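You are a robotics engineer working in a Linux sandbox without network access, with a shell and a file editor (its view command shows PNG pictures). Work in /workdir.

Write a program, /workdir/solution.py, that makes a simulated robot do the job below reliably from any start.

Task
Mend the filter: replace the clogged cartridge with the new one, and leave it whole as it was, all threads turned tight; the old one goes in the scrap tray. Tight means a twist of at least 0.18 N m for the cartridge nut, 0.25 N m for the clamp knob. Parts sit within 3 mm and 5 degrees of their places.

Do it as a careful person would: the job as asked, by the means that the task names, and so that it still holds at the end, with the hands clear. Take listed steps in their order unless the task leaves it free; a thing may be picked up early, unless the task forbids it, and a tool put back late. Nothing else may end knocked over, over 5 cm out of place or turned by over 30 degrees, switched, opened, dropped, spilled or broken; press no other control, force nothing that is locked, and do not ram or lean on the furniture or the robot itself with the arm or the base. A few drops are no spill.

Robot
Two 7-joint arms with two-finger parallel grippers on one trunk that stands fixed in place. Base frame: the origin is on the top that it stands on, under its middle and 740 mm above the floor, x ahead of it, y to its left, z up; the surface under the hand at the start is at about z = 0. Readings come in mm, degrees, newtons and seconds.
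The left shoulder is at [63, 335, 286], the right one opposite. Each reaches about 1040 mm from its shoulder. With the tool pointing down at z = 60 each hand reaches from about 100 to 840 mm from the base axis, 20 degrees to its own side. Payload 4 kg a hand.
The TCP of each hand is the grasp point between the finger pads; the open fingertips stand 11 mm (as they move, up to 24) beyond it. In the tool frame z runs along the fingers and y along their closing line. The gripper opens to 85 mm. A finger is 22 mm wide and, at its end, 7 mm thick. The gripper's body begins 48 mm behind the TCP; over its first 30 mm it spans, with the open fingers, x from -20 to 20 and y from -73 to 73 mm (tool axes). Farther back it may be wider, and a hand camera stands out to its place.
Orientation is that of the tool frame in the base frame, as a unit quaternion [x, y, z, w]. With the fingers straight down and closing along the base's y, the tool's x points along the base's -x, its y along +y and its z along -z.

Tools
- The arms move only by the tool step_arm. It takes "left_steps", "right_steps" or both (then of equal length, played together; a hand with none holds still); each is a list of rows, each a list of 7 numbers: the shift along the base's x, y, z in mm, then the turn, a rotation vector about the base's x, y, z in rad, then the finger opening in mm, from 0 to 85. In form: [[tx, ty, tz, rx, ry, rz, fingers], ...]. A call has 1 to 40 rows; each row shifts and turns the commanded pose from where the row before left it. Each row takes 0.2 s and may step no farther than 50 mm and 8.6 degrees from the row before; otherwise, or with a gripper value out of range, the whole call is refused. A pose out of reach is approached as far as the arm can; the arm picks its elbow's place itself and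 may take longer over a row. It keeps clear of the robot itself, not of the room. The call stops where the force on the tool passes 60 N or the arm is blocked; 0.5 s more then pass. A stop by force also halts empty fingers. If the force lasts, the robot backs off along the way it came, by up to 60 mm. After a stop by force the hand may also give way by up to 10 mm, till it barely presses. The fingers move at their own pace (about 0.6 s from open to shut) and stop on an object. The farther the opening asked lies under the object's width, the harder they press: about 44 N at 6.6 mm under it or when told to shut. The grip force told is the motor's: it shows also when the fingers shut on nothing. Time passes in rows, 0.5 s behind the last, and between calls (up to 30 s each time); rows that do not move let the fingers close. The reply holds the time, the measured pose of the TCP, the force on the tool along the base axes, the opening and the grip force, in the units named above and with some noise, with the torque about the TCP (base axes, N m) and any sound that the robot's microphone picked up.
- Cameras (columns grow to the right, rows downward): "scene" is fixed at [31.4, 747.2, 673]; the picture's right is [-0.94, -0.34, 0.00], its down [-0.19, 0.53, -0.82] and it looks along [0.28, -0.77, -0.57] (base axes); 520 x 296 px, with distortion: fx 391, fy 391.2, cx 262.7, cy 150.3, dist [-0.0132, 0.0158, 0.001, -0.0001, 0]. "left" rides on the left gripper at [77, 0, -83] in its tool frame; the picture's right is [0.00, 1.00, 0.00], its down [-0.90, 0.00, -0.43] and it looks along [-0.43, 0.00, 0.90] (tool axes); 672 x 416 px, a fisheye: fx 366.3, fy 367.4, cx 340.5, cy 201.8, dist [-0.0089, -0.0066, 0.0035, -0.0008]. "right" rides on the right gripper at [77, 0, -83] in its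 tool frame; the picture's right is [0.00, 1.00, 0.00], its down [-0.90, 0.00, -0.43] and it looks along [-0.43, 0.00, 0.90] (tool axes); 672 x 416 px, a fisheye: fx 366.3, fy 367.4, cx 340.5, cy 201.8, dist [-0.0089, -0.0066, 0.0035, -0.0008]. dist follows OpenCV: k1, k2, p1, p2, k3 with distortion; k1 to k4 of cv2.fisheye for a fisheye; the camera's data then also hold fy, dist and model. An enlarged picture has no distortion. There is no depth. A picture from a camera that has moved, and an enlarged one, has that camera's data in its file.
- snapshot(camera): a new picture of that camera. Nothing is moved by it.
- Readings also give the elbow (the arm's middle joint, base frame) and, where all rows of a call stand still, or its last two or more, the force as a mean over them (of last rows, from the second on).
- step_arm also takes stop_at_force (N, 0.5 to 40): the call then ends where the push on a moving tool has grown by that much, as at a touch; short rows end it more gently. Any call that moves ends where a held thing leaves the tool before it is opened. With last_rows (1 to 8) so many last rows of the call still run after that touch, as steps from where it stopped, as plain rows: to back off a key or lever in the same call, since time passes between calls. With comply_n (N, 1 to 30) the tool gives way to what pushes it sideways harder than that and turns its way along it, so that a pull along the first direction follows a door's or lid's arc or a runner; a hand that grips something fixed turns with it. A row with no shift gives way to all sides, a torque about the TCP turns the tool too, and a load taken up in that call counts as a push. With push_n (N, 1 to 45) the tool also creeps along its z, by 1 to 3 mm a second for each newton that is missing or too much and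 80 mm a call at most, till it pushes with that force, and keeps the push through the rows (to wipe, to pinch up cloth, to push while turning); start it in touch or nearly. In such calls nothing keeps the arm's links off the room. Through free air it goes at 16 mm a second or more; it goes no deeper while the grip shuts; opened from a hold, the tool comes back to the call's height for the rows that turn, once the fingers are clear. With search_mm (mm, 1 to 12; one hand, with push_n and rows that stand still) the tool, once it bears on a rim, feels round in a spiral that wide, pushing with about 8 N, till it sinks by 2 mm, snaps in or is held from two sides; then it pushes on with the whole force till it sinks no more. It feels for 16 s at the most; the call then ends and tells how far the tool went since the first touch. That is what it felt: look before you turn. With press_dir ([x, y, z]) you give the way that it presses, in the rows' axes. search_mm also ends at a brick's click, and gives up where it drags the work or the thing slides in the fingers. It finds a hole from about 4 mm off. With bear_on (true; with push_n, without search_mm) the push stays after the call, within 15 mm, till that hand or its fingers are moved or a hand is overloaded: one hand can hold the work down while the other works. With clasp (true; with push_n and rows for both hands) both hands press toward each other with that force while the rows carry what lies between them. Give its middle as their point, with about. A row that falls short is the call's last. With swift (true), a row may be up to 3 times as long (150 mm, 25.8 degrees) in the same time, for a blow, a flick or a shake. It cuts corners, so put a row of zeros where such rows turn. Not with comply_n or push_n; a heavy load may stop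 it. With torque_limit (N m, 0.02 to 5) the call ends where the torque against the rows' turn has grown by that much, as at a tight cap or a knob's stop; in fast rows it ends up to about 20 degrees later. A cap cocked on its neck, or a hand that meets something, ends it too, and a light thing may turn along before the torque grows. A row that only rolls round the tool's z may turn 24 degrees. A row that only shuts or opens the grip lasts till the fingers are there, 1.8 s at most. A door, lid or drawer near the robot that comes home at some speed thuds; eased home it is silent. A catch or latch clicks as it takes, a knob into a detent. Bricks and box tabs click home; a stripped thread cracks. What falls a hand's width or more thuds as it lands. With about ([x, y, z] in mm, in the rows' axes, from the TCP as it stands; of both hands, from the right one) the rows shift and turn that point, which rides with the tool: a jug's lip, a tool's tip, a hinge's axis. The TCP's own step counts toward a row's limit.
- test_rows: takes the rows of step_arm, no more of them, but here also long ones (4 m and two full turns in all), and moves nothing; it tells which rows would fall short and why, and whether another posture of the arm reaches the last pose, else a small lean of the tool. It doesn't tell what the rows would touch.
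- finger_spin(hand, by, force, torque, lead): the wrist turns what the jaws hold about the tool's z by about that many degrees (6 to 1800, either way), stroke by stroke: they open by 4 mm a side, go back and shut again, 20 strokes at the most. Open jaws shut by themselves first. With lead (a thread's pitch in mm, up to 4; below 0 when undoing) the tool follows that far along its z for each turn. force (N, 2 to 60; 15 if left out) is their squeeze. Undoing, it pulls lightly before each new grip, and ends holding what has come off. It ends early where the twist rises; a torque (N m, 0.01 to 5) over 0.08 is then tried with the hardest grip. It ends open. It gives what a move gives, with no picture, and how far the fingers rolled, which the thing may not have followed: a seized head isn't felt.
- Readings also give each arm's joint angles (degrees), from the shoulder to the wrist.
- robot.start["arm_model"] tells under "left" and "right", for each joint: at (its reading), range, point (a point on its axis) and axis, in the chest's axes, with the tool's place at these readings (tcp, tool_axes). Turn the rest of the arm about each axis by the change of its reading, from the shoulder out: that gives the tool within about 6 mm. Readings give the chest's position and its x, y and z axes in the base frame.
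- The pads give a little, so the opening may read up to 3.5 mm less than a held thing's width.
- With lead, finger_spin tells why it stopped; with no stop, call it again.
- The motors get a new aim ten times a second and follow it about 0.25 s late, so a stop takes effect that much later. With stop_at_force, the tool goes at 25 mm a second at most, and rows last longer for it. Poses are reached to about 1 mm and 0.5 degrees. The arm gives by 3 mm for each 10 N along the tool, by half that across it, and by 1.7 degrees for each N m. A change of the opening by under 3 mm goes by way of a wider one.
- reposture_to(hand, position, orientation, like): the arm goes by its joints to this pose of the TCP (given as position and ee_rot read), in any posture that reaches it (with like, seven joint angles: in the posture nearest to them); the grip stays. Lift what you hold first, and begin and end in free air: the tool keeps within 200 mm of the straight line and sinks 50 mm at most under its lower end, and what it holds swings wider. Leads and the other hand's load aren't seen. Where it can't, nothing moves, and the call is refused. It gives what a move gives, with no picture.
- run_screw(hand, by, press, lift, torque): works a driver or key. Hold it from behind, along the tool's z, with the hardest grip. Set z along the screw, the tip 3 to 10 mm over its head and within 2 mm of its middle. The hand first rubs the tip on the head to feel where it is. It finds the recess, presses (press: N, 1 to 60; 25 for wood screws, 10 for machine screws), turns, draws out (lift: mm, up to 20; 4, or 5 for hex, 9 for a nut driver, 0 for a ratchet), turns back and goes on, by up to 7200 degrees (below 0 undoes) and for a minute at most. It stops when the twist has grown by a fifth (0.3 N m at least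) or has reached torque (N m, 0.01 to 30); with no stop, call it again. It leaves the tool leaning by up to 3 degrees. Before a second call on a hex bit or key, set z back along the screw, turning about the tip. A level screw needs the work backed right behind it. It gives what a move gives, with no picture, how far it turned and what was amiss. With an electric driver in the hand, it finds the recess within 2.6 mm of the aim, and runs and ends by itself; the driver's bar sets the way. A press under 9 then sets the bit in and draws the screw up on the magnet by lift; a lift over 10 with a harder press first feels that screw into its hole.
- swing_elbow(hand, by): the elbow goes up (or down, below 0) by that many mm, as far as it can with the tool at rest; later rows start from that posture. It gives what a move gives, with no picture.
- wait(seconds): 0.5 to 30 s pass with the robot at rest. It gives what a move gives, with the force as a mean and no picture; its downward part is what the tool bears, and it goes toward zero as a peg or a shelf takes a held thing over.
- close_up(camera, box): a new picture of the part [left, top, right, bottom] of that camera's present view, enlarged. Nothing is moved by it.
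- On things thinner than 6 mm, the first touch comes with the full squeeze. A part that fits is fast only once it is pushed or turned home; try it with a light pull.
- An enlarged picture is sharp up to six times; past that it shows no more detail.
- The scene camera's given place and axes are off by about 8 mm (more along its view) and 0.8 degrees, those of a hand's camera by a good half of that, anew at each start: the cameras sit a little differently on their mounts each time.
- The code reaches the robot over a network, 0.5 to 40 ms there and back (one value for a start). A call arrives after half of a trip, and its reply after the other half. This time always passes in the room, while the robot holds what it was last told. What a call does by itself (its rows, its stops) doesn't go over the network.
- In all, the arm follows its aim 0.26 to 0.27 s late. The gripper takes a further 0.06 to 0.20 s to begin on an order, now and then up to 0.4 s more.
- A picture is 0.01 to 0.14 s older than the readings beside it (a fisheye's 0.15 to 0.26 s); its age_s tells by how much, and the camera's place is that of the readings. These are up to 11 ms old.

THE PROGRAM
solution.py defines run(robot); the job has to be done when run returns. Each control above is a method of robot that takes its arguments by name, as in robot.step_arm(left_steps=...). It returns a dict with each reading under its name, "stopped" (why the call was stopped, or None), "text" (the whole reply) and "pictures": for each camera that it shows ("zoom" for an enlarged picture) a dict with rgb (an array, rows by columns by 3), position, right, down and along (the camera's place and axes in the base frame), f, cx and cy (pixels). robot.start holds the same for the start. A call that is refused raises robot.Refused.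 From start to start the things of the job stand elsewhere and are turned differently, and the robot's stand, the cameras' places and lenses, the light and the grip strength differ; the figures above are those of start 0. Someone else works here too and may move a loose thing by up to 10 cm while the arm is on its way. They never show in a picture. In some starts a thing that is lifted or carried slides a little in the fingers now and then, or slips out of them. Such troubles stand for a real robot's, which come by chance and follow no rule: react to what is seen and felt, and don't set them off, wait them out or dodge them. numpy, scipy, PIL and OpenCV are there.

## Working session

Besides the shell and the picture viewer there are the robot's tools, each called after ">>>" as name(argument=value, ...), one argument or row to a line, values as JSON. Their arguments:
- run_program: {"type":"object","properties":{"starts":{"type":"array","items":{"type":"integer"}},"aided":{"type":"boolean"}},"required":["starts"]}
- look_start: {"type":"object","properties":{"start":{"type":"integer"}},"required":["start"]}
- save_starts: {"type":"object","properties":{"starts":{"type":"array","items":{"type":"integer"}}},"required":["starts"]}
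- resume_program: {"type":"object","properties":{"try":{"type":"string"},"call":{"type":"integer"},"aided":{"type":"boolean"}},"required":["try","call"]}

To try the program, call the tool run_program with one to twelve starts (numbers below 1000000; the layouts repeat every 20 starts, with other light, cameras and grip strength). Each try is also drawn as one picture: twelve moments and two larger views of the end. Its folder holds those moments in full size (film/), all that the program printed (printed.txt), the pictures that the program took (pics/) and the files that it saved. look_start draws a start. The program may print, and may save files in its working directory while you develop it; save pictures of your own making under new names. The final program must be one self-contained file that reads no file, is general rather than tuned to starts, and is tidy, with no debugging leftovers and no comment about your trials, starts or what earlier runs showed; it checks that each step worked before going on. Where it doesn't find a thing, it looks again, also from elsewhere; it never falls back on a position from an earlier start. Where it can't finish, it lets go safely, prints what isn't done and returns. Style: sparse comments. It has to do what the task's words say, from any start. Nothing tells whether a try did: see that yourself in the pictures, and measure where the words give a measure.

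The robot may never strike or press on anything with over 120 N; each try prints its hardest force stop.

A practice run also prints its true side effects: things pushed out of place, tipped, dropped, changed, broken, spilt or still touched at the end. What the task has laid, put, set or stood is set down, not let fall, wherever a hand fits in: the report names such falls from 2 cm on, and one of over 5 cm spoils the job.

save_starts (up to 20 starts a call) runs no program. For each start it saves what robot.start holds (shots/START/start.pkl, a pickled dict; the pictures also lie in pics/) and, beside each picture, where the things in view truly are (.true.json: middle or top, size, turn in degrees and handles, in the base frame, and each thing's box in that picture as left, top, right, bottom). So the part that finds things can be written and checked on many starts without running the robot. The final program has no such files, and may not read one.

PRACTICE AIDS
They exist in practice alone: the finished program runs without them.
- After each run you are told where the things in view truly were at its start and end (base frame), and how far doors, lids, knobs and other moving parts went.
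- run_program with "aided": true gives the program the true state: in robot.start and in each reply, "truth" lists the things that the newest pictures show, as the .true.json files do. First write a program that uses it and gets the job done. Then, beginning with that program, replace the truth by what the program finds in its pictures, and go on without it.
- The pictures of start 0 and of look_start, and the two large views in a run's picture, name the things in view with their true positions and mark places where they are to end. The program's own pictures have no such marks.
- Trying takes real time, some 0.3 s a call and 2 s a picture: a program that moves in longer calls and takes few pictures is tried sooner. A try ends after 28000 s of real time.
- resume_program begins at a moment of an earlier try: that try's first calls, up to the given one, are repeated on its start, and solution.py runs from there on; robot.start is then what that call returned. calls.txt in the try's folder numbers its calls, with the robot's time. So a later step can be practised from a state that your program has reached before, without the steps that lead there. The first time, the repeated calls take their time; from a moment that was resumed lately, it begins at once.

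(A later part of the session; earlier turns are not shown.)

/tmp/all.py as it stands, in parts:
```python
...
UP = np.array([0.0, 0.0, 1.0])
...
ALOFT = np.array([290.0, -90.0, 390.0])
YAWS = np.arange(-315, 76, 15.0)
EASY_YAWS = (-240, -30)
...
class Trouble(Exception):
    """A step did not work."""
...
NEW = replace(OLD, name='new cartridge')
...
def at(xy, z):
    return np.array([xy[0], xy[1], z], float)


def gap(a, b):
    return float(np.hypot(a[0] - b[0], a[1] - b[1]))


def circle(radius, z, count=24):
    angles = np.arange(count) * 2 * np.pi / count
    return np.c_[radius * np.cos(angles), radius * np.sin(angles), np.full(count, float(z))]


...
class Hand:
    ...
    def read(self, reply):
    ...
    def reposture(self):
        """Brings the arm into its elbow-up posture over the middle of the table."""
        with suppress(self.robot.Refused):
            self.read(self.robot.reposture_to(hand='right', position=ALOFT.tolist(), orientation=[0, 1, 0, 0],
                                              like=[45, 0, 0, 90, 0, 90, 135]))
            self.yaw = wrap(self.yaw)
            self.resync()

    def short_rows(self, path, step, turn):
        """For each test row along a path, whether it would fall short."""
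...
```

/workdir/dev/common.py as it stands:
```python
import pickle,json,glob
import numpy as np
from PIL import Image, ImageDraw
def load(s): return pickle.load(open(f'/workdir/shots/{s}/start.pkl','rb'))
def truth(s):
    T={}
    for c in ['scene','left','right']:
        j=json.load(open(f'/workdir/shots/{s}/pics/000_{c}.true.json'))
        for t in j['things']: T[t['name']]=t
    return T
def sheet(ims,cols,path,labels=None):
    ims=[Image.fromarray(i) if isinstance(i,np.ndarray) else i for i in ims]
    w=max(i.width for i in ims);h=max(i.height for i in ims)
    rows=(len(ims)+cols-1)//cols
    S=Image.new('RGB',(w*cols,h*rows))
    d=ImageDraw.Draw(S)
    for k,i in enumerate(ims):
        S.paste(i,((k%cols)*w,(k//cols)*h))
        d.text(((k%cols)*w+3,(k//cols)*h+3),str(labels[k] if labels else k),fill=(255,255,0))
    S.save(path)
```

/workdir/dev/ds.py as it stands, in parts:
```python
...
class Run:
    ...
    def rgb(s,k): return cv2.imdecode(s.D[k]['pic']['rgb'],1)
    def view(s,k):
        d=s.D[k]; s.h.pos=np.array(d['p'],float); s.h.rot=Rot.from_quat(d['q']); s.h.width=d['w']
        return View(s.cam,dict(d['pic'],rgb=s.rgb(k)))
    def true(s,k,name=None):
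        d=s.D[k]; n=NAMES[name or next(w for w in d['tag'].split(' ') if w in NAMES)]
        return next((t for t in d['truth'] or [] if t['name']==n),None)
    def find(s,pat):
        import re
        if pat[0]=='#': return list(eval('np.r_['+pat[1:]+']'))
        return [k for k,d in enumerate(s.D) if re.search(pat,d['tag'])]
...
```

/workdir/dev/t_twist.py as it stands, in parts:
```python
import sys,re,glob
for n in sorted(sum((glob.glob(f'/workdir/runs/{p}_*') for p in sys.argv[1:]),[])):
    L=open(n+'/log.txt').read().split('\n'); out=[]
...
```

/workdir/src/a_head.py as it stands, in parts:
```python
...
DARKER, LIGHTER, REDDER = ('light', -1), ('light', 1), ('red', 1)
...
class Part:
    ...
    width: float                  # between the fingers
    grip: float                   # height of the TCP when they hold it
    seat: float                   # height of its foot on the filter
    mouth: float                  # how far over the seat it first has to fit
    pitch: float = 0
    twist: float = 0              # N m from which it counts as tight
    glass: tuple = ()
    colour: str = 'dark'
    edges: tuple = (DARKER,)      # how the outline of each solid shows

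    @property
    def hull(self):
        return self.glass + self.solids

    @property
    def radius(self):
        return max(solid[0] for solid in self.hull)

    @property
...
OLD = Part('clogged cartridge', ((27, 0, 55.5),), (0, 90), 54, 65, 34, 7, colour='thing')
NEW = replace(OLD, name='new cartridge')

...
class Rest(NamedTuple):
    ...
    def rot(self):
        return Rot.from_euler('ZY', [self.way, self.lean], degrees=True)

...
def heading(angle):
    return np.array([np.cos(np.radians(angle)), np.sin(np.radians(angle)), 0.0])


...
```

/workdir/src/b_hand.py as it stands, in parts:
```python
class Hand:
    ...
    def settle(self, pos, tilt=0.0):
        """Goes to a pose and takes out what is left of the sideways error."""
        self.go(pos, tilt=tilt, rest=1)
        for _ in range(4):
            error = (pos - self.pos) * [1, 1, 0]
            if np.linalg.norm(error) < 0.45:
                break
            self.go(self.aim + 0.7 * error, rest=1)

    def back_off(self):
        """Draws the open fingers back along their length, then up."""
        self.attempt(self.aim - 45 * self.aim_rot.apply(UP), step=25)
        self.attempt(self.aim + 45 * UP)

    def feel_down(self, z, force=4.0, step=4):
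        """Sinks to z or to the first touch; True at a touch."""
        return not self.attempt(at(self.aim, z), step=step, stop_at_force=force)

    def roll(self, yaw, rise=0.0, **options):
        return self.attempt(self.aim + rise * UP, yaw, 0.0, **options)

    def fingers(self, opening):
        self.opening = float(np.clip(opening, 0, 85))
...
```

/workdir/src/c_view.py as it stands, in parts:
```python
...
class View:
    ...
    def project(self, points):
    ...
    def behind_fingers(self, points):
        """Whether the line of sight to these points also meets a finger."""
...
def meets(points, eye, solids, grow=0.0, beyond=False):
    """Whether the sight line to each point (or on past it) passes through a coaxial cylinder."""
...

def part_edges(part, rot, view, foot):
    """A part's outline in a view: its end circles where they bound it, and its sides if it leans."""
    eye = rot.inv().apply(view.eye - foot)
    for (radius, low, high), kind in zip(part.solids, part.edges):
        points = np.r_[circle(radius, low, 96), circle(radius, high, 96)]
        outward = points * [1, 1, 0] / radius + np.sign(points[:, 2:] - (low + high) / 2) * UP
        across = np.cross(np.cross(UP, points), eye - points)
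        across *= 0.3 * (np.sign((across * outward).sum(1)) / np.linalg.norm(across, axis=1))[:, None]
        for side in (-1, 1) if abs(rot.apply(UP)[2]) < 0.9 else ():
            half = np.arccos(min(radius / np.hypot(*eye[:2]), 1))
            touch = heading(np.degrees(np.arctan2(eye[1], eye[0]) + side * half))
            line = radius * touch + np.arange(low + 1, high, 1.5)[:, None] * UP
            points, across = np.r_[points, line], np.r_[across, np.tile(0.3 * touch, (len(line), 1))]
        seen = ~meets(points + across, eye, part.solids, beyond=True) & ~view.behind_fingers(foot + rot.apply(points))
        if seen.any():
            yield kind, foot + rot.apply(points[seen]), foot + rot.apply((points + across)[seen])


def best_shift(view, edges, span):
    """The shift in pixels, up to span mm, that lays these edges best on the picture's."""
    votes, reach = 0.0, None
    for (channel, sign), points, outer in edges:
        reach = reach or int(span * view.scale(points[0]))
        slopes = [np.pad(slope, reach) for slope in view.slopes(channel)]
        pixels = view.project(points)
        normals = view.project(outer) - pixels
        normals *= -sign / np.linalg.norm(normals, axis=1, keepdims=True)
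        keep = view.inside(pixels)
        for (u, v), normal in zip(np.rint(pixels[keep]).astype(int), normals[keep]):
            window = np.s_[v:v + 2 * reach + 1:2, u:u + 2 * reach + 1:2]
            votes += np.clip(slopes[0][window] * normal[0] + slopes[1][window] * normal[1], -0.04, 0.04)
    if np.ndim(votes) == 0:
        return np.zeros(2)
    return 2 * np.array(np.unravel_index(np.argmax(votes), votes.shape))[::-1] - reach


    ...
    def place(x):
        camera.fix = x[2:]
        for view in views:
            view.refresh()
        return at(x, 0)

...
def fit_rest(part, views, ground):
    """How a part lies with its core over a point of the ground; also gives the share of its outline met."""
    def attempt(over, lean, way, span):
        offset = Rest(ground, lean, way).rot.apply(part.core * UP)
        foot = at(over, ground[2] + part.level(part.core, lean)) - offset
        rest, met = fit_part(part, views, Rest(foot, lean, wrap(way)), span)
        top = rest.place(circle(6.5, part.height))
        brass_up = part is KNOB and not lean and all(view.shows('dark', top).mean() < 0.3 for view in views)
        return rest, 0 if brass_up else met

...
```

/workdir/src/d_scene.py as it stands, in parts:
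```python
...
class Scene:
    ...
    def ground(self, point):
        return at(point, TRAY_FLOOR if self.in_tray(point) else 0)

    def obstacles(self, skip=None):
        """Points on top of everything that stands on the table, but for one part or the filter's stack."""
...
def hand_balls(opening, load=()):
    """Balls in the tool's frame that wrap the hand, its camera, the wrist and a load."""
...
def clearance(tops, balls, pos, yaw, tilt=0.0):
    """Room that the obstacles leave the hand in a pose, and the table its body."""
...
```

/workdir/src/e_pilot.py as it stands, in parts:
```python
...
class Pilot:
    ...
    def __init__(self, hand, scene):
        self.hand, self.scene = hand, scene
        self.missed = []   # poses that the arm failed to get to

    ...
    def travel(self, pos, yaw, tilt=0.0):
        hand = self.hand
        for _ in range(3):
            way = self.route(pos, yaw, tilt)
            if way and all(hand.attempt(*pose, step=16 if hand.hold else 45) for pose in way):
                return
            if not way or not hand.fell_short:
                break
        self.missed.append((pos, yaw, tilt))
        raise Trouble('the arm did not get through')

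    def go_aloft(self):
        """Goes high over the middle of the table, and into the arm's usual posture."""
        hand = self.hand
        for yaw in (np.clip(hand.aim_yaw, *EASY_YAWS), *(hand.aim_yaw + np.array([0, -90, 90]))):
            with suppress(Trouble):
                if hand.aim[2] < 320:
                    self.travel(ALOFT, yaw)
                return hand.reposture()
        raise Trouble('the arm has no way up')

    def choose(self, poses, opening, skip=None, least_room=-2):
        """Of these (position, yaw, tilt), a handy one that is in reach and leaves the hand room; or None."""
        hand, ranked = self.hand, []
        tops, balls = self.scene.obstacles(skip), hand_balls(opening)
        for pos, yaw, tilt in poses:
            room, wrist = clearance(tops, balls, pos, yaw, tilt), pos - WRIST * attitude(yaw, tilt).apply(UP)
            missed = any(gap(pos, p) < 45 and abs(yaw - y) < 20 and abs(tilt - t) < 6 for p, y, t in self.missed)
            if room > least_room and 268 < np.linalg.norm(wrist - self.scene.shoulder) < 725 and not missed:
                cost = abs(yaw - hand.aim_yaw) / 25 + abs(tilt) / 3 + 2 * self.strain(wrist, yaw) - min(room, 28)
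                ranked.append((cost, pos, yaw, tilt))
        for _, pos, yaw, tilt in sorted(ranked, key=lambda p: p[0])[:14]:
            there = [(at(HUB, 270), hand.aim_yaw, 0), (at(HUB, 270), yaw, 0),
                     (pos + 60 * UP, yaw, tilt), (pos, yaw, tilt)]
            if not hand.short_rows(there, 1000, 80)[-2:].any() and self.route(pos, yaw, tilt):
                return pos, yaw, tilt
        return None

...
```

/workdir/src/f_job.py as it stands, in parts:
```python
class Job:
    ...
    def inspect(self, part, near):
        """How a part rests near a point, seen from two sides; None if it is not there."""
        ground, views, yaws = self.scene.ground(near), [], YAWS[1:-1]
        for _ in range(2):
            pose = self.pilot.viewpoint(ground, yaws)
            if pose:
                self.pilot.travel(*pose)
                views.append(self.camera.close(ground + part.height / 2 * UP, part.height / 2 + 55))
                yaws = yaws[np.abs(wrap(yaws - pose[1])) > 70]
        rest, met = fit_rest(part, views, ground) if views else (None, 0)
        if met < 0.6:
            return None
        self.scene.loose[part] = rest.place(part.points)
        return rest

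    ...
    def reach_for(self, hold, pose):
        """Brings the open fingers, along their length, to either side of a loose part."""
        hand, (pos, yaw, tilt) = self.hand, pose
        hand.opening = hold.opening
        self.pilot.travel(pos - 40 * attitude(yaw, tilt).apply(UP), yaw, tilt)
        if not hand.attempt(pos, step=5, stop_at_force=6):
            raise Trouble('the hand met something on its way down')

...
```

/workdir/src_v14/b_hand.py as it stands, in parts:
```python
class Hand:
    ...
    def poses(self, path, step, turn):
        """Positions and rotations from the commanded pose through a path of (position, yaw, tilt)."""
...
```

View /workdir/view/a.png

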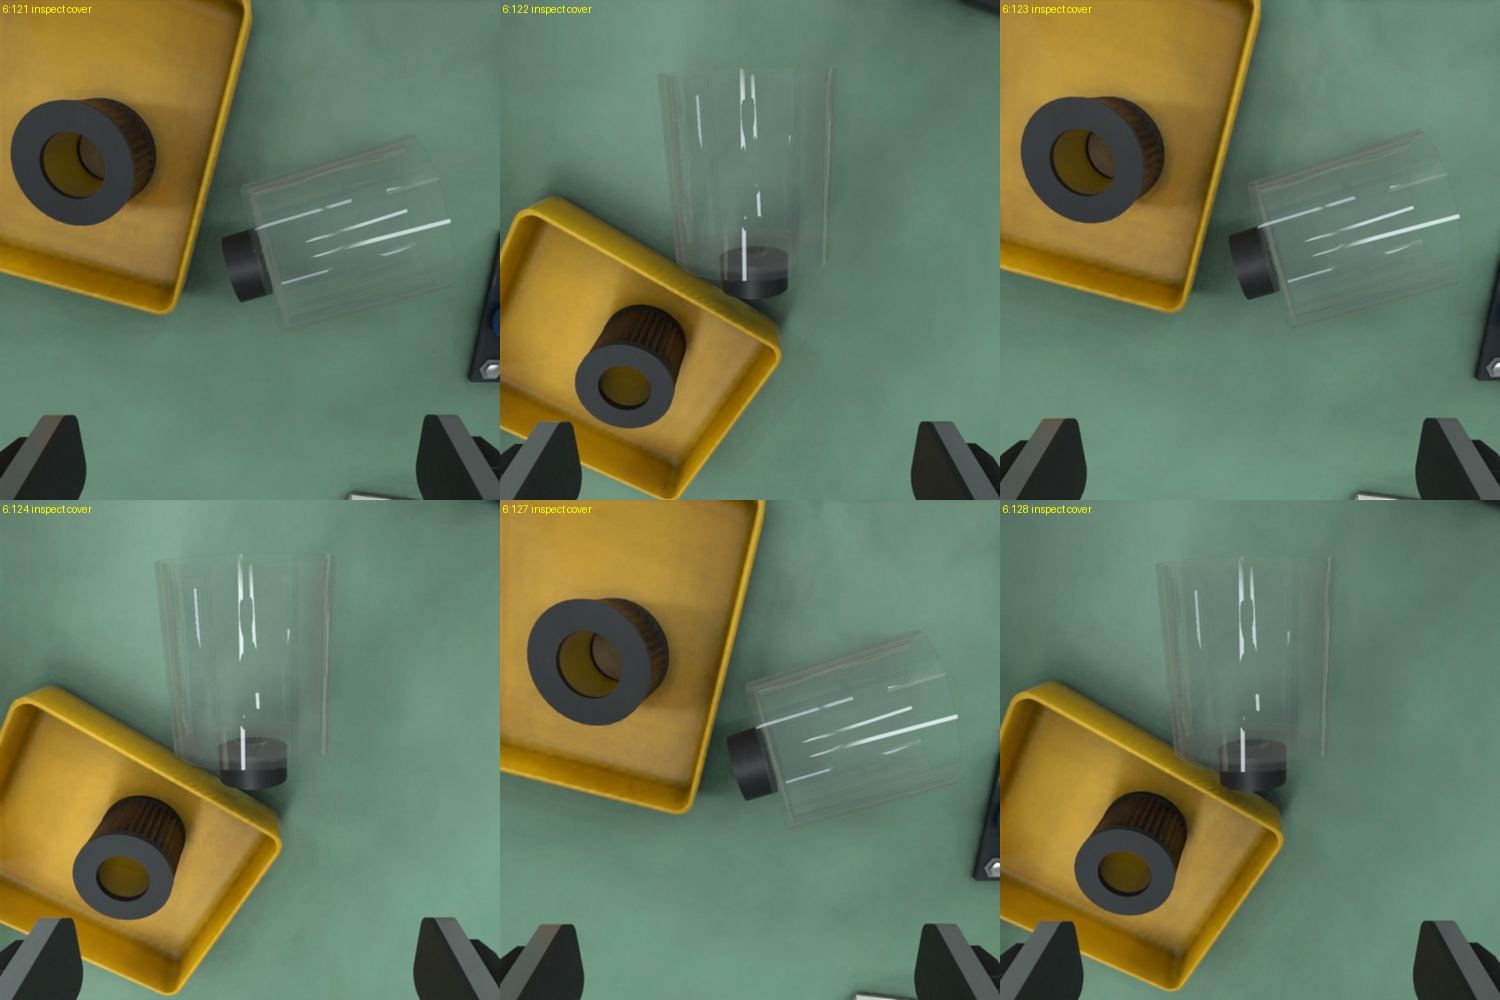

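```bash
cd /workdir && python - <<'EOF'
def sub(p,*pairs):
    s=open(p).read()
    for a,b in pairs:
        assert s.count(a)==1,(p,a,s.count(a))
        s=s.replace(a,b)
    open(p,'w').write(s)
sub('src/e_pilot.py',
("self.missed = []   # poses that the arm failed to get to","self.failed = []   # poses that were of no use"),
("        self.missed.append((pos, yaw, tilt))\n","        self.failed.append((pos, yaw, tilt))\n"),
("""            missed = any(gap(pos, p) < 45 and abs(yaw - y) < 20 and abs(tilt - t) < 6 for p, y, t in self.missed)
""","""            failed = any(np.linalg.norm(pos - p) < 65 and abs(yaw - y) < 20 and abs(tilt - t) < 6
                         for p, y, t in self.failed)
"""),
("< 725 and not missed:","< 725 and not failed:"),
("""        for yaw in (np.clip(hand.aim_yaw, *EASY_YAWS), *(hand.aim_yaw + np.array([0, -90, 90]))):
            with suppress(Trouble):
                if hand.aim[2] < 320:
                    self.travel(ALOFT, yaw)
                return hand.reposture()
        raise Trouble('the arm has no way up')
""","""        for _ in range(4):
            for yaw in (np.clip(hand.aim_yaw, *EASY_YAWS), *(hand.aim_yaw + np.array([0, -90, 90]))):
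                with suppress(Trouble):
                    if hand.aim[2] < 320:
                        self.travel(ALOFT, yaw)
                    return hand.reposture()
            self.edge_out()
        raise Trouble('the arm has no way up')

    def edge_out(self):
        \"\"\"Takes a short step toward the middle of the table, any that the arm can.\"\"\"
        hand, tops, balls = self.hand, self.scene.obstacles(), hand_balls(self.hand.opening)
        places = [hand.aim + way for way in product((-30, 0, 30), (-30, 0, 30), (0, 30)) if any(way)]
        for pos in sorted(places, key=lambda pos: np.linalg.norm(pos - ALOFT)):
            pose = pos, hand.aim_yaw, hand.aim_tilt
            if clearance(tops, balls, *pose) > 0 and not hand.short_rows([pose], 30, 10).any():
                hand.attempt(pos, step=5, stop_at_force=6)
                return
"""))
sub('src/f_job.py',
("""        ground, views, yaws = self.scene.ground(near), [], YAWS[1:-1]
""","""        ground, poses, views, yaws = self.scene.ground(near), [], [], YAWS[1:-1]
"""),
("""                self.pilot.travel(*pose)
                views.append(""","""                self.pilot.travel(*pose)
                poses.append(pose)
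                views.append("""),
("""        if met < 0.6:
            return None
        self.scene.loose[part]""","""        if met < 0.6:
            self.pilot.failed += poses
            return None
        self.scene.loose[part]"""),
("""            raise Trouble('the hand met something on its way down')""","""            self.pilot.failed.append(pose)
            raise Trouble('the hand met something on its way down')"""))
EOF
grep -n "missed" src/*.py; grep -E '# (spot_part|inspect|fit_rest|locate)|> inspect|! |drop ' runs/024_start9/log.txt | awk '/drop new/{c=1} c' | head -24 | cut -c1-220;  grep -E '# (spot_part|inspect|fit_rest|locate)|> inspect|! |drop ' runs/024_start6/log.txt | awk '/drop new/{c=1} c' | head -24 | cut -c1-220
```

```text
src/b_hand.py:123:        """Feels round for the hole that a held part has missed, and pushes it home."""
365 snapshot 14 drop new cartridge [([294.0, 87.0, 27.0], 90)]
  ! fit dropped on purpose
  # spot_part new cartridge (v v v v) (0 90) = ((0.69 [296.  88.   0.]) (0.5 [170. -32.   0.]) (0.37 [164. 112.   0.]) (0.29 [392.  70.   0.]) (0.27 [218. 190.   0.]) (0.24 [212. 280.   0.]) (0.23 [ 86. 304.   0.]) (0.23
  > inspect new cartridge [296.  88.   0.]
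  # fit_rest new cartridge (v v) [296.  88. = (([307.92  90.96  -0.  ] 0 0) 0.31)
  > inspect new cartridge [392.  70.   0.]
  # fit_rest new cartridge (v v) [392.  70. = (([412.74  47.24  27.  ] 90 90) 0.27)
  > inspect new cartridge [218. 190.   0.]
  # fit_rest new cartridge (v v) [218. 190. = (([173.94 210.55  27.  ] 90 -8) 0.21)
  # spot_part new cartridge (v v v v v v v v = ((0.69 [290.  88.   0.]) (0.58 [152. -44.   0.]) (0.35 [170. 124.   0.]) (0.29 [398.  70.   0.]) (0.28 [218. 190.   0.]) (0.26 [  86. -314.    0.]) (0.25 [218. 274.   0.]) (
  > inspect new cartridge [  86. -314.    0.]
  # fit_rest new cartridge (v v) [  86. -31 = (([  77.68 -322.73   -0.  ] 0 0) 0.15)
  > inspect new cartridge [218. 274.   0.]
  # fit_rest new cartridge (v v) [218. 274. = (([194.48 234.77  27.  ] 90 70) 0.29)
  > inspect new cartridge [158. 292.   0.]
  # fit_rest new cartridge (v v) [158. 292. = (([189.84 296.03  27.  ] 90 -118) 0.3)
  # spot_part new cartridge (v v v v v v v v = ((0.73 [290.  88.   0.]) (0.62 [164. -44.   0.]) (0.38 [170. 124.   0.]) (0.29 [398.  70.   0.]) (0.29 [218. 190.   0.]) (0.26 [  86. -308.    0.]) (0.25 [212. 292.   0.]) (
  > inspect new cartridge [ 86. 304.   0.]
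  # fit_rest new cartridge (v) [ 86. 304.   = (([ 78.18 291.14  27.  ] 90 0) 0.35)
  > inspect new cartridge [ 38. -20.   0.]
  # fit_rest new cartridge (v v) [ 38. -20. = (([25.65 -4.82 27.  ] 90 0) 0.23)
  > inspect new cartridge [38. 16.  0.]
  # fit_rest new cartridge (v v) [38. 16.   = (([ 56.58 -27.9   27.  ] 90 90) 0.22)
  ! locate it is nowhere to be seen
306 snapshot 14 drop new cartridge [([483.0, -148.0, 27.0], 90)]
  ! fit dropped on purpose
  # spot_part new cartridge (v v v v) (0 90) = ((0.68 [188. -98.   0.]) (0.68 [ 488. -158.    0.]) (0.5 [350. -56.   0.]) (0.32 [ 80. 304.   0.]) (0.3 [452.  70.   0.]) (0.29 [  86. -308.    0.]) (0.27 [254. 142.   0.]) 
  > inspect new cartridge [ 488. -158.    0.]
  # fit_rest new cartridge (v v) [ 488. -15 = (([ 461.37 -129.98   27.  ] 90 -52) 0.41)
  > inspect new cartridge [ 80. 304.   0.]
  # fit_rest new cartridge (v v) [ 80. 304. = (([ 79.31 322.46   0.  ] 0 0) 0.11)
  > inspect new cartridge [452.  70.   0.]
  # fit_rest new cartridge (v v) [452.  70. = (([476.87 118.85  27.  ] 90 -98) 0.31)
  # spot_part new cartridge (v v v v v v v v = ((0.71 [ 482. -146.    0.]) (0.64 [188. -98.   0.]) (0.37 [350. -56.   0.]) (0.33 [ 80. 304.   0.]) (0.32 [  86. -308.    0.]) (0.29 [452.  70.   0.]) (0.25 [590.  40.   0.]
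  > inspect new cartridge [  86. -308.    0.]
  # fit_rest new cartridge (v v) [  86. -30 = (([  76.38 -319.92    0.  ] 0 0) 0.14)
  > inspect new cartridge [590.  40.   0.]
  # fit_rest new cartridge (v v) [590.  40. = (([615.09  75.27  27.  ] 90 -100) 0.14)
  > inspect new cartridge [308. 238.   0.]
  # fit_rest new cartridge (v v) [308. 238. = (([338.26 237.7   27.  ] 90 178) 0.34)
  # spot_part new cartridge (v v v v v v v v = ((0.71 [ 482. -146.    0.]) (0.66 [188. -98.   0.]) (0.38 [356. -50.   0.]) (0.37 [ 80. 304.   0.]) (0.32 [  86. -308.    0.]) (0.28 [458.  70.   0.]) (0.26 [254. 244.   0.]
  > inspect new cartridge [254. 244.   0.]
  # fit_rest new cartridge (v v) [254. 244. = (([269.92 217.1   27.  ] 90 92) 0.38)
  > inspect new cartridge [ 32. -20.   0.]
  # fit_rest new cartridge (v v) [ 32. -20. = (([-3.88 -0.65 27.  ] 90 0) 0.25)
  > inspect new cartridge [314. 148.   0.]
  # fit_rest new cartridge (v v) [314. 148. = (([281.56 152.94  27.  ] 90 2) 0.3)
  ! locate it is nowhere to be seen
```

```bash
cd /workdir && grep -E 'close_up .* inspect new' runs/024_start9/log.txt | sed -n '3,4p;21,24p'; grep -E 'close_up .* inspect new' runs/024_start6/log.txt | sed -n '3,4p;21,24p'; grep -E '# fit_rest new' runs/024_start9/log.txt | tail -4;  grep -E '# fit_rest new' runs/024_start6/log.txt | tail -4; cat dev/t_rest.py
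```

```text
405 close_up 21 inspect new cartridge [([294.0, 87.0, 27.0], 90)]
413 close_up 22 inspect new cartridge [([294.0, 87.0, 27.0], 90)]
669 close_up 53 inspect new cartridge [([294.0, 87.0, 27.0], 90)]
710 close_up 54 inspect new cartridge []
716 close_up 55 inspect new cartridge []
348 close_up 21 inspect new cartridge [([483.0, -148.0, 27.0], 90)]
354 close_up 22 inspect new cartridge [([483.0, -148.0, 27.0], 90)]
567 close_up 53 inspect new cartridge [([483.0, -148.0, 27.0], 90)]
573 close_up 54 inspect new cartridge [([483.0, -148.0, 27.0], 90)]
614 close_up 55 inspect new cartridge [([323.0, 51.0, 28.0], 180)]
620 close_up 56 inspect new cartridge [([323.0, 51.0, 28.0], 180)]
  # fit_rest new cartridge (v v) [ 38. -20. = (([25.65 -4.82 27.  ] 90 0) 0.23)
  # fit_rest new cartridge (v v) [38. 16.   = (([ 56.58 -27.9   27.  ] 90 90) 0.22)
  # fit_rest new cartridge (v v) [290.  88. = (([300.55  60.37  27.  ] 90 104) 0.69)
  # fit_rest new cartridge (v v) [251.2  10 = (([251.35 109.79   0.  ] 0 0) 1.0)
  # fit_rest new cartridge (v v) [ 32. -20. = (([-3.88 -0.65 27.  ] 90 0) 0.25)
  # fit_rest new cartridge (v v) [314. 148. = (([281.56 152.94  27.  ] 90 2) 0.3)
  # fit_rest new cartridge (v v) [ 476. -14 = (([ 500.81 -169.83   27.  ] 90 128) 0.68)
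  # fit_rest new cartridge (v v) [323.82  5 = (([323.39  51.06   0.  ] 0 0) 1.0)
from ds import *
import ds
P={'cover':COVER,'nut':NUT,'knob':KNOB,'clogged':OLD}
rng=np.random.default_rng(0); ims=[]
for n in sorted(glob.glob('/workdir/runs/015*')):
    R=Run(n.split('/')[-1]); ks=R.find('^rest')
    for k in ks[::2]:
        key=next(w for w in R.D[k]['tag'].split(' ') if w in P); part=P[key]; t=R.true(k); V=[R.view(k),R.view(k+1)]
        if key=='cover':
            m=cv2.erode(V[0].maps['dark'].astype(np.uint8),np.ones((15,15))); c,_,st,mid=cv2.connectedComponentsWithStats(m)
            pts=[V[0].on_level(p,part.level(part.core,t['tilt'])) for p in mid[1:]]; g=min(pts,key=lambda p:abs(gap(p,t['centre'])-43*np.sin(np.radians(t['tilt']))))
        else: g=np.array(t['centre'])
        t0=time.time(); g=at(g,0)+[*rng.uniform(-8,8,2),0]; rest,met=fit_rest(part,V,g)
        up=fit_part(part,V,Rest(g),22)[1]
        hz=[round(sum(haze(v,r) for v in V),3) for r in (rest,Rest(rest.place(2*part.core*UP),90,rest.way+180))] if key=='cover' else ''
        print(R.name[9:],key,t['tilt'],'->',rest.lean,rest.way,round(met,2),'up',round(up,2),np.round(rest.place(part.height/2*UP)-t['centre'],1),hz,round(time.time()-t0,1))
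        im=R.rgb(k+1).copy()
        for p in V[1].project(rest.place(part.points)): cv2.circle(im,tuple(np.round(p).astype(int)),3,(255,0,255),-1)
        ims.append(cv2.resize(im,(270,270),interpolation=cv2.INTER_AREA))
sheet(ims,6,'/workdir/view/a.png')
```

```bash
cd /workdir && cat > dev/t_lie.py <<'EOF'
from ds import *
ims=[]
rng=np.random.default_rng(0)
for n in sorted(sum((glob.glob(f'/workdir/runs/{p}_*') for p in ('017','018','024')),[])):
    R=Run(n.split('/')[-1]); ks=[k for k in R.find('^inspect new')]
    seen=set()
    for k in ks:
        t=R.true(k)
        if k+1 not in ks or k-1 in seen or not t or t['tilt']!=90: continue
        V=[R.view(k),R.view(k+1)]
        if not all((np.abs(v.project(np.array(t['centre']))-v.size/2)<v.size*0.15).all() for v in V): continue
        seen.add(k); out=[]
        for j in range(3):
            g=at(t['centre'],0)+[*rng.uniform(-10,10,2),0]; rest,met=fit_rest(NEW,V,g)
            out.append(f"{rest.lean} {rest.way} {met:.2f} e{np.linalg.norm(rest.place(NEW.height/2*UP)-t['centre']):.1f}")
        print(R.name,k,t['yaw'],' | '.join(out))
        for j in (0,1):
            im=R.rgb(k+j).copy()
            for p in V[j].project(rest.place(NEW.points)): cv2.circle(im,tuple(np.round(p).astype(int)),3,(255,0,255),-1)
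            ims.append(cv2.resize(im,(260,260),interpolation=cv2.INTER_AREA))
sheet(ims[:24],6,'/workdir/view/a.png')
EOF
cd dev && python t_lie.py
```

```text
018_start0 21 154.0 90 -116 0.61 e0.2 | 90 -116 0.61 e0.2 | 90 -116 0.61 e0.2
018_start14 30 159.0 90 -110 0.40 e13.2 | 90 -110 0.40 e13.2 | 90 -110 0.70 e0.5
018_start14 38 28.0 90 -62 0.41 e6.6 | 90 -62 0.41 e6.6 | 90 118 0.66 e0.7
018_start18 21 6.0 90 96 0.61 e0.8 | 90 96 0.61 e0.8 | 90 -84 0.38 e10.1
018_start6 21 68.0 90 -22 0.65 e0.4 | 90 -22 0.65 e0.4 | 90 -22 0.65 e0.4
024_start0 21 -151.0 90 -60 0.67 e0.6 | 90 -60 0.67 e0.6 | 90 -60 0.67 e0.6
024_start6 21 39.0 90 -52 0.66 e0.7 | 90 -52 0.66 e0.7 | 90 -52 0.42 e6.0
024_start6 53 39.0 90 128 0.68 e0.7 | 90 128 0.68 e0.7 | 90 128 0.68 e0.7
024_start9 21 -167.0 90 -76 0.67 e0.4 | 90 -168 0.38 e29.0 | 90 -168 0.38 e29.0
024_start9 52 -167.0 90 104 0.70 e0.3 | 90 104 0.70 e0.3 | 90 104 0.70 e0.3
```

View /workdir/view/a.png

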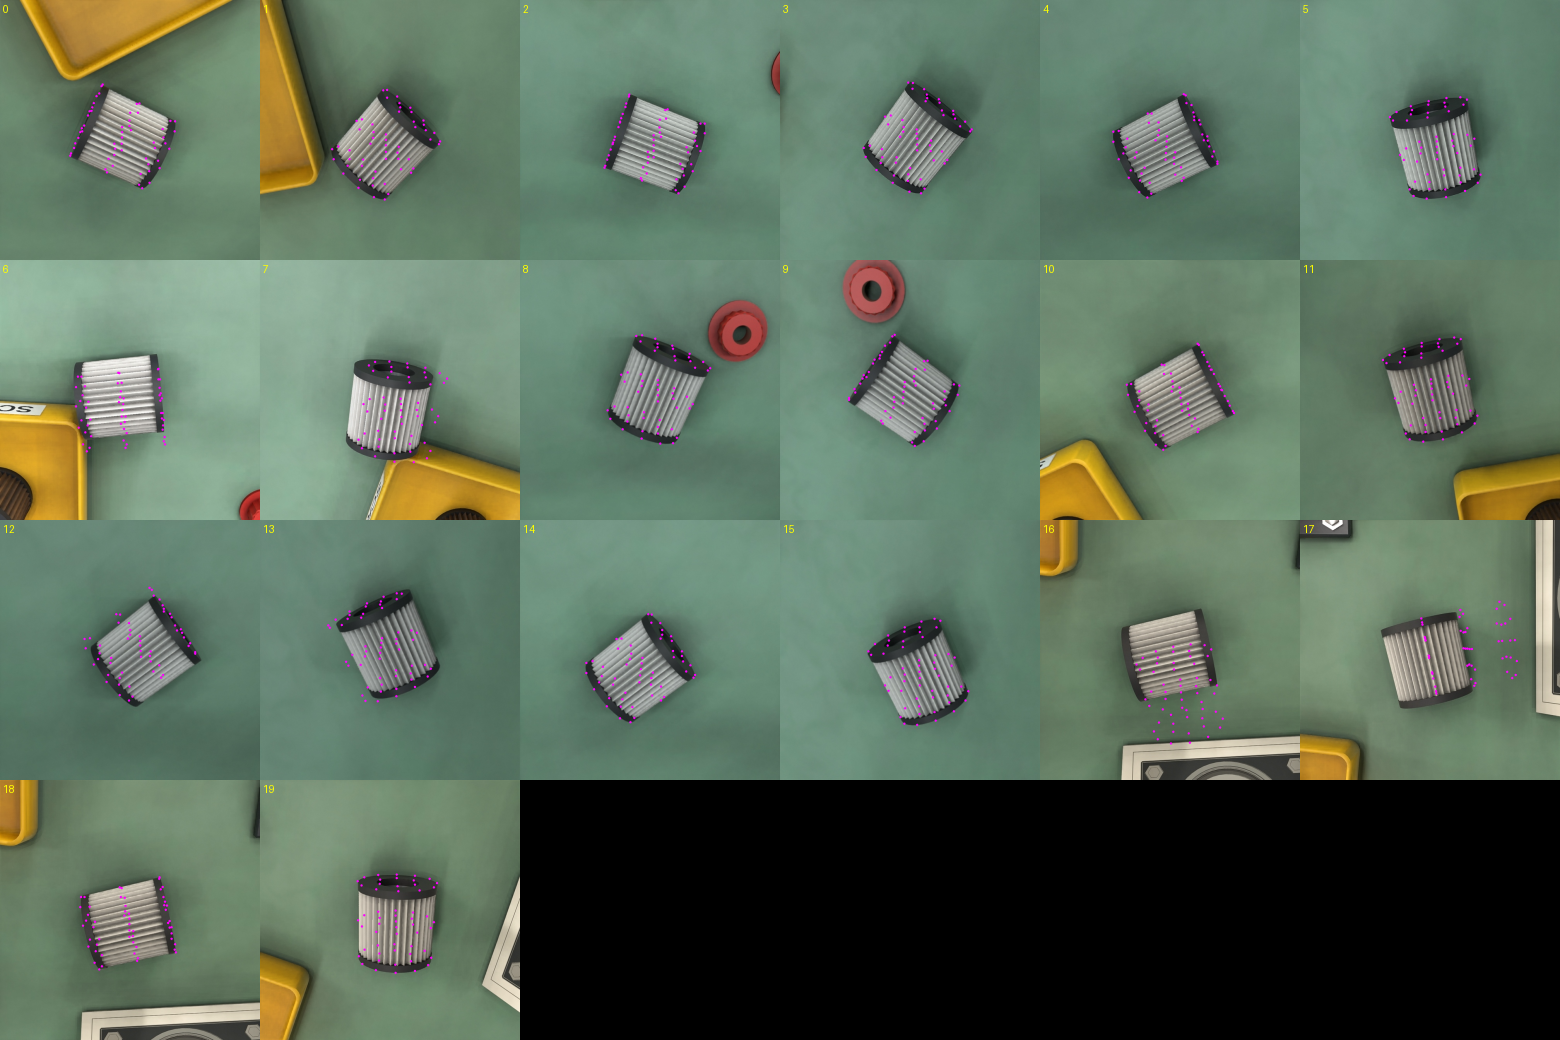

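```bash
cd /workdir && python - <<'EOF'
def sub(p,*pairs):
    s=open(p).read()
    for a,b in pairs:
        assert s.count(a)==1,(p,a,s.count(a))
        s=s.replace(a,b)
    open(p,'w').write(s)
s=open('src/c_view.py').read()
old=s[s.index("def part_edges"):s.index("def best_shift")]
new='''def part_edges(part, rot, view, foot):
    """A part's outline in a view: its end circles where they bound it, and its sides if it leans."""
    eye = rot.inv().apply(view.eye - foot)
    for (radius, low, high), edge in zip(part.solids, part.edges):
        ends = np.r_[circle(radius, low, 96), circle(radius, high, 96)]
        outward = ends * [1, 1, 0] / radius + np.sign(ends[:, 2:] - (low + high) / 2) * UP
        across = np.cross(np.cross(UP, ends), eye - ends)
        across *= (np.sign((across * outward).sum(1)) / np.linalg.norm(across, axis=1))[:, None]
        lines = [(edge, ends, across)]
        for side in (-1, 1) if abs(rot.apply(UP)[2]) < 0.9 else ():
            half = np.arccos(min(radius / np.hypot(*eye[:2]), 1))
            touch = heading(np.degrees(np.arctan2(eye[1], eye[0]) + side * half))
            line = radius * touch + np.arange(low + 1, high, 1.5)[:, None] * UP
            lines.append((part.flank or edge, line, touch))
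        for kind, points, across in lines:
            outer = points + 0.3 * across
            seen = ~meets(outer, eye, part.solids, beyond=True) & ~view.behind_fingers(foot + rot.apply(points))
            if seen.any():
                yield kind, foot + rot.apply(points[seen]), foot + rot.apply(outer[seen])


'''
sub('src/c_view.py',(old,new))
sub('src/a_head.py',("""# how the outline of each solid shows
""","""# how the outline of each solid shows
    flank: tuple = ()             # how its sides show, if otherwise
"""),("NEW = replace(OLD, name='new cartridge')","NEW = replace(OLD, name='new cartridge', flank=REDDER)"))
EOF
cd dev && python t_lie.py; python t_rest.py
```

```text
018_start0 21 154.0 90 64 0.81 e0.2 | 90 64 0.81 e0.2 | 90 64 0.81 e0.2
018_start14 30 159.0 90 -110 0.91 e0.5 | 90 -110 0.91 e0.5 | 90 -110 0.91 e0.5
018_start14 38 28.0 90 -62 0.91 e0.7 | 90 -62 0.91 e0.7 | 90 -62 0.91 e0.7
018_start18 21 6.0 90 -84 0.83 e0.9 | 90 -84 0.83 e0.9 | 90 -84 0.83 e0.9
018_start6 21 68.0 90 -22 0.89 e0.2 | 90 -22 0.89 e0.2 | 90 -22 0.89 e0.2
024_start0 21 -151.0 90 -60 0.85 e0.6 | 90 -60 0.85 e0.6 | 90 -60 0.85 e0.6
024_start6 21 39.0 90 128 0.91 e0.5 | 90 128 0.91 e0.5 | 90 128 0.91 e0.5
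024_start6 53 39.0 90 128 0.92 e0.7 | 90 128 0.92 e0.7 | 90 128 0.92 e0.7
024_start9 21 -167.0 90 104 0.89 e0.4 | 90 104 0.89 e0.4 | 90 104 0.89 e0.4
024_start9 52 -167.0 90 -76 0.93 e0.3 | 90 -76 0.93 e0.3 | 90 -76 0.93 e0.3
1 cover 141 -> 141 108 0.88 up 0.11 [-2.1 -1.5  0.4] [np.float32(0.086), np.float32(0.061)] 8.1
1 nut 180 -> 180 0 1.0 up 0.22 [-0.2  0.3  0. ]  7.8
14 knob 180 -> 180 0 0.89 up 0.58 [-0.5 -0.6 -0.5]  13.4
14 cover 90 -> 90 54 0.93 up 0.14 [-0.5 -0.6  0. ] [np.float32(0.116), np.float32(0.017)] 9.2
17 knob 180 -> 180 0 0.87 up 0.62 [ 0.2 -0.3 -0.5]  14.5
17 cover 90 -> 90 -106 0.97 up 0.17 [ 0.9 -0.5  0. ] [np.float32(0.119), np.float32(0.013)] 8.7
4 knob 180 -> 180 0 0.9 up 0.57 [ 0.3  0.4 -0.5]  12.1
4 cover 90 -> 90 134 0.97 up 0.08 [-0.4 -1.   0. ] [np.float32(0.1), np.float32(0.018)] 8.7
6 knob 180 -> 180 0 0.91 up 0.53 [ 0.5 -0.1 -0.5]  12.3
6 cover 90 -> 90 -130 0.83 up 0.15 [ 1.7 -0.5  1. ] [np.float32(0.114), np.float32(0.033)] 8.3
6 clogged 90 -> 90 -106 0.95 up 0.22 [ 0.1  0.7 -0. ]  6.0
```

```bash
cd /workdir && cat src/[a-f]_*.py dev/hooks.py dev/x_slip.py > solution.py && python -c "import solution"
```

```text
(no output)
```

>>> run_program(
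  starts=[6,13,4,17],
  aided=true,
)

```text
start 6: the program ran to its end; ended at 1730 s after 1309 calls; force stops 0; side effects: none; picture: runs/025_start6/film.png
truly, at the start (base frame, mm): new cartridge middle [357.0, 65.0, 28.0], turned 178.0 degrees; filter cover middle [285.0, 200.0, 85.0], turned -90.0 degrees; cartridge nut middle [285.0, 200.0, 98.0], turned -90.0 degrees; clamp knob middle [285.0, 200.0, 147.0], turned -90.0 degrees; clogged cartridge middle [285.0, 200.0, 62.0], turned -90.0 degrees; scrap top [178.0, -110.0, 4.0], turned -107.0 degrees; leaflet middle [563.0, 243.0, 133.0], turned -100.0 degrees; scrap tray middle [178.0, -110.0, 20.0], turned -107.0 degrees
truly, at the end (base frame, mm): new cartridge middle [285.0, 201.0, 62.0], turned -60.0 degrees; filter cover middle [285.0, 201.0, 85.0], turned -109.0 degrees; cartridge nut middle [285.0, 200.0, 98.0], turned -22.0 degrees; clamp knob middle [285.0, 200.0, 147.0], turned -35.0 degrees; clogged cartridge middle [191.0, -101.0, 32.0], turned -60.0 degrees; scrap top [178.0, -110.0, 4.0], turned -107.0 degrees; scrap tray middle [178.0, -110.0, 20.0], turned -107.0 degrees
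DROP new cartridge tilt 90 [435.0, -105.0, 27.0]
new cartridge: dropped on purpose
DROP cartridge nut tilt 0 [476.0, -43.0, 9.0]
cartridge nut: dropped on purpose
cartridge nut: the arm did not get through
DROP cartridge nut tilt 0 [424.0, -46.0, 9.0]
cartridge nut: dropped on purpose
DROP cover tilt 0 [266.0, 42.0, 51.0]
cover: dropped on purpose
DROP cover tilt 0 [314.0, 34.0, 51.0]
cover: dropped on purpose
DROP cover tilt 0 [312.0, 37.0, 51.0]
cover: dropped on purpose
DROP clamp knob tilt 180 [121.0, 104.0, 11.0]
clamp knob: dropped on purpose
The filter is mended.
t 1729.7 cpu 159

start 13: the program ran to its end; ended at 1831 s after 1471 calls; force stops 0; side effects: none; picture: runs/025_start13/film.png
truly, at the start (base frame, mm): new cartridge middle [155.0, 120.0, 28.0], turned -174.0 degrees; filter cover middle [235.0, 250.0, 85.0], turned -90.0 degrees; cartridge nut middle [235.0, 250.0, 98.0], turned -90.0 degrees; clamp knob middle [235.0, 250.0, 147.0], turned -90.0 degrees; clogged cartridge middle [235.0, 250.0, 62.0], turned -90.0 degrees; scrap top [257.0, -122.0, 4.0], turned -55.0 degrees; scrap tray middle [257.0, -122.0, 20.0], turned -55.0 degrees; leaflet middle [599.0, 253.0, 133.0], turned -94.0 degrees
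truly, at the end (base frame, mm): new cartridge middle [235.0, 251.0, 62.0], turned 30.0 degrees; filter cover middle [236.0, 250.0, 85.0], turned -114.0 degrees; cartridge nut middle [235.0, 250.0, 98.0], turned -89.0 degrees; clamp knob middle [235.0, 250.0, 147.0], turned 130.0 degrees; clogged cartridge middle [258.0, -126.0, 32.0], turned -96.0 degrees; scrap top [257.0, -122.0, 4.0], turned -55.0 degrees; scrap tray middle [257.0, -122.0, 20.0], turned -55.0 degrees
DROP new cartridge tilt 90 [150.0, 103.0, 27.0]
new cartridge: dropped on purpose
new cartridge: it is no longer where it was
DROP cartridge nut tilt 0 [170.0, 120.0, 9.0]
cartridge nut: dropped on purpose
DROP cartridge nut tilt 0 [138.0, 118.0, 9.0]
cartridge nut: dropped on purpose
DROP cartridge nut tilt 0 [133.0, 230.0, 9.0]
cartridge nut: dropped on purpose
DROP cover tilt 0 [356.0, 140.0, 51.0]
cover: dropped on purpose
DROP cover tilt 0 [361.0, 93.0, 51.0]
cover: dropped on purpose
DROP cover tilt 0 [159.0, 126.0, 51.0]
cover: dropped on purpose
DROP clamp knob tilt 180 [191.0, 151.0, 11.0]
clamp knob: dropped on purpose
The filter is mended.
t 1831.1 cpu 177

start 4: the program ran to its end; ended at 802 s after 560 calls; force stops 0; side effects: none; picture: runs/025_start4/film.png
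truly, at the start (base frame, mm): new cartridge middle [176.0, 29.0, 28.0], turned 160.0 degrees; filter cover middle [285.0, 100.0, 85.0], turned -90.0 degrees; cartridge nut middle [285.0, 100.0, 98.0], turned -90.0 degrees; clamp knob middle [285.0, 100.0, 147.0], turned -90.0 degrees; clogged cartridge middle [285.0, 100.0, 62.0], turned -90.0 degrees; scrap top [373.0, -162.0, 4.0], turned -70.0 degrees; scrap tray middle [373.0, -162.0, 20.0], turned -70.0 degrees; leaflet middle [650.0, 122.0, 133.0], turned -96.0 degrees
truly, at the end (base frame, mm): new cartridge middle [522.0, 59.0, 27.0], turned 6.0 degrees; filter cover middle [130.0, 141.0, 51.0], turned -90.0 degrees; cartridge nut middle [309.0, -40.0, 9.0], turned -125.0 degrees; clamp knob middle [414.0, 20.0, 11.0], turned -78.0 degrees; clogged cartridge middle [375.0, -160.0, 32.0], turned -90.0 degrees; scrap top [373.0, -162.0, 4.0], turned -70.0 degrees; scrap tray middle [373.0, -162.0, 20.0], turned -70.0 degrees
DROP new cartridge tilt 90 [522.0, 59.0, 27.0]
new cartridge: dropped on purpose
new cartridge: the hand cannot get at it
new cartridge: the hand cannot get at it
new cartridge: the hand cannot get at it
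new cartridge: the hand cannot get at it
new cartridge: the hand cannot get at it
new cartridge: the hand cannot get at it
new cartridge: the hand cannot get at it
new cartridge: the hand cannot get at it
Stopped: the new cartridge keeps giving trouble. Not done: fit the new cartridge, fit the cartridge nut, fit the cover, fit the clamp knob
t 802.3 cpu 120

start 17: the program ran to its end; ended at 1684 s after 1235 calls; force stops 0; side effects: none; picture: runs/025_start17/film.png
truly, at the start (base frame, mm): new cartridge middle [380.0, 36.0, 28.0], turned 79.0 degrees; filter cover middle [285.0, 200.0, 85.0], turned -90.0 degrees; cartridge nut middle [285.0, 200.0, 98.0], turned -90.0 degrees; clamp knob middle [285.0, 200.0, 147.0], turned -90.0 degrees; clogged cartridge middle [285.0, 200.0, 62.0], turned -90.0 degrees; scrap top [206.0, -146.0, 4.0], turned -103.0 degrees; scrap tray middle [206.0, -146.0, 20.0], turned -103.0 degrees; leaflet middle [609.0, 208.0, 133.0], turned -91.0 degrees
truly, at the end (base frame, mm): new cartridge middle [285.0, 201.0, 62.0], turned -165.0 degrees; filter cover middle [285.0, 200.0, 85.0], turned -93.0 degrees; cartridge nut middle [285.0, 200.0, 98.0], turned -137.0 degrees; clamp knob middle [285.0, 200.0, 147.0], turned 49.0 degrees; clogged cartridge middle [219.0, -135.0, 32.0], turned -135.0 degrees; scrap top [206.0, -146.0, 4.0], turned -103.0 degrees; scrap tray middle [206.0, -146.0, 20.0], turned -103.0 degrees
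DROP new cartridge tilt 90 [373.0, 48.0, 27.0]
new cartridge: dropped on purpose
DROP cartridge nut tilt 180 [385.0, -155.0, 9.0]
cartridge nut: dropped on purpose
DROP cover tilt 90 [320.0, 22.0, 40.0]
cover: dropped on purpose
DROP clamp knob tilt 180 [390.0, 48.0, 11.0]
clamp knob: dropped on purpose
clamp knob: the arm did not get through
The filter is mended.
t 1683.7 cpu 194
```

```bash
cd /workdir && awk '/drop new/{c=1} c' runs/025_start4/log.txt | grep -vE ' wait |step_a|# route' | sed -n '1,40p' | cut -c1-200; python dev/ds.py 025_start4 '#14,17,18,21,22' 3 600
```

```text
289 snapshot 14 drop new cartridge [([522.0, 59.0, 27.0], 90)]
  ! fit dropped on purpose
  > let_go 
293 test_rows every row is in reach
296 repost 0 446.2 p [289.9, -90.0, 389.9] yaw -0.1 F [0.7, 0.4, 0.4] T 0.02 w 77.3 gf 0.1
  > fit new cartridge
  > locate new cartridge
  > height_on_filter new cartridge
298 test_rows every row is in reach
302 close_up 15 height_on_filter new cartridge [([522.0, 59.0, 27.0], 90)]
305 close_up 16 height_on_filter new cartridge [([522.0, 59.0, 27.0], 90)]
  # fit_part new cartridge (([285.53  98.82  35.26] 0.0 0.0) 0.11)
  # fit_part new cartridge (([288.38 101.2   41.67] 0.0 0.0) 0.12)
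  # height_on_filter new cartridge = None
307 test_rows every row is in reach
310 repost 0 467.0 p [289.7, -89.9, 390.0] yaw -0.3 F [0.6, -0.3, -1.0] T 0.01 w 85.2 gf 0.0
314 snapshot 17 locate new cartridge [([522.0, 59.0, 27.0], 90)]
317 snapshot 18 locate new cartridge [([522.0, 59.0, 27.0], 90)]
320 snapshot 19 locate new cartridge [([522.0, 59.0, 27.0], 90)]
323 snapshot 20 locate new cartridge [([522.0, 59.0, 27.0], 90)]
  # spot_part new cartridge (v v v v) (0 90) = ((0.72 [ 380. -164.    0.]) (0.42 [308. -44.   0.]) (0.33 [ 80. 304.   0.]) (0.32 [  80. -308.    0.]) (0.3 [512.  58.   0.]) (0.29 [548. -56.   0.]) (0.
  > inspect new cartridge [ 80. 304.   0.]
324 test_rows every row is in reach
325 test_rows right hand would fall short: row 10, 11, 12, 13, 14, 15, 16, 17, 18 (row 10: the arm would meet the other arm; short by 10.0 mm and 1.0 degrees; anoth
326 test_rows every row is in reach
  # choose (([ 80. 304. 200.] -300.0 0) ( = ([ 16.36 240.36 175.88] 45.0 30)
327 test_rows right hand would fall short: row 10, 11, 12, 13, 14, 15, 16, 17, 18 (row 10: the arm would meet the other arm; short by 10.0 mm and 1.0 degrees; anoth
328 test_rows every row is in reach
336 close_up 21 inspect new cartridge [([522.0, 59.0, 27.0], 90)]
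337 test_rows every row is in reach
338 test_rows every row is in reach
  # choose (([ 80. 304. 200.] -240.0 0) ( = ([170.   304.   175.88] -180.0 30)
339 test_rows every row is in reach
344 close_up 22 inspect new cartridge [([522.0, 59.0, 27.0], 90)]
  # fit_rest new cartridge (v v) [ 80. 304. = (([ 42.74 287.28  27.  ] 90 68) 0.06)
  > inspect new cartridge [  80. -308.    0.]
345 test_rows every row is in reach
346 test_rows every row is in reach
  # choose (([  80. -308.  200.] -300.0 0 = ([ 170.   -308.    175.88] -180.0 30)
347 test_rows every row is in reach
```

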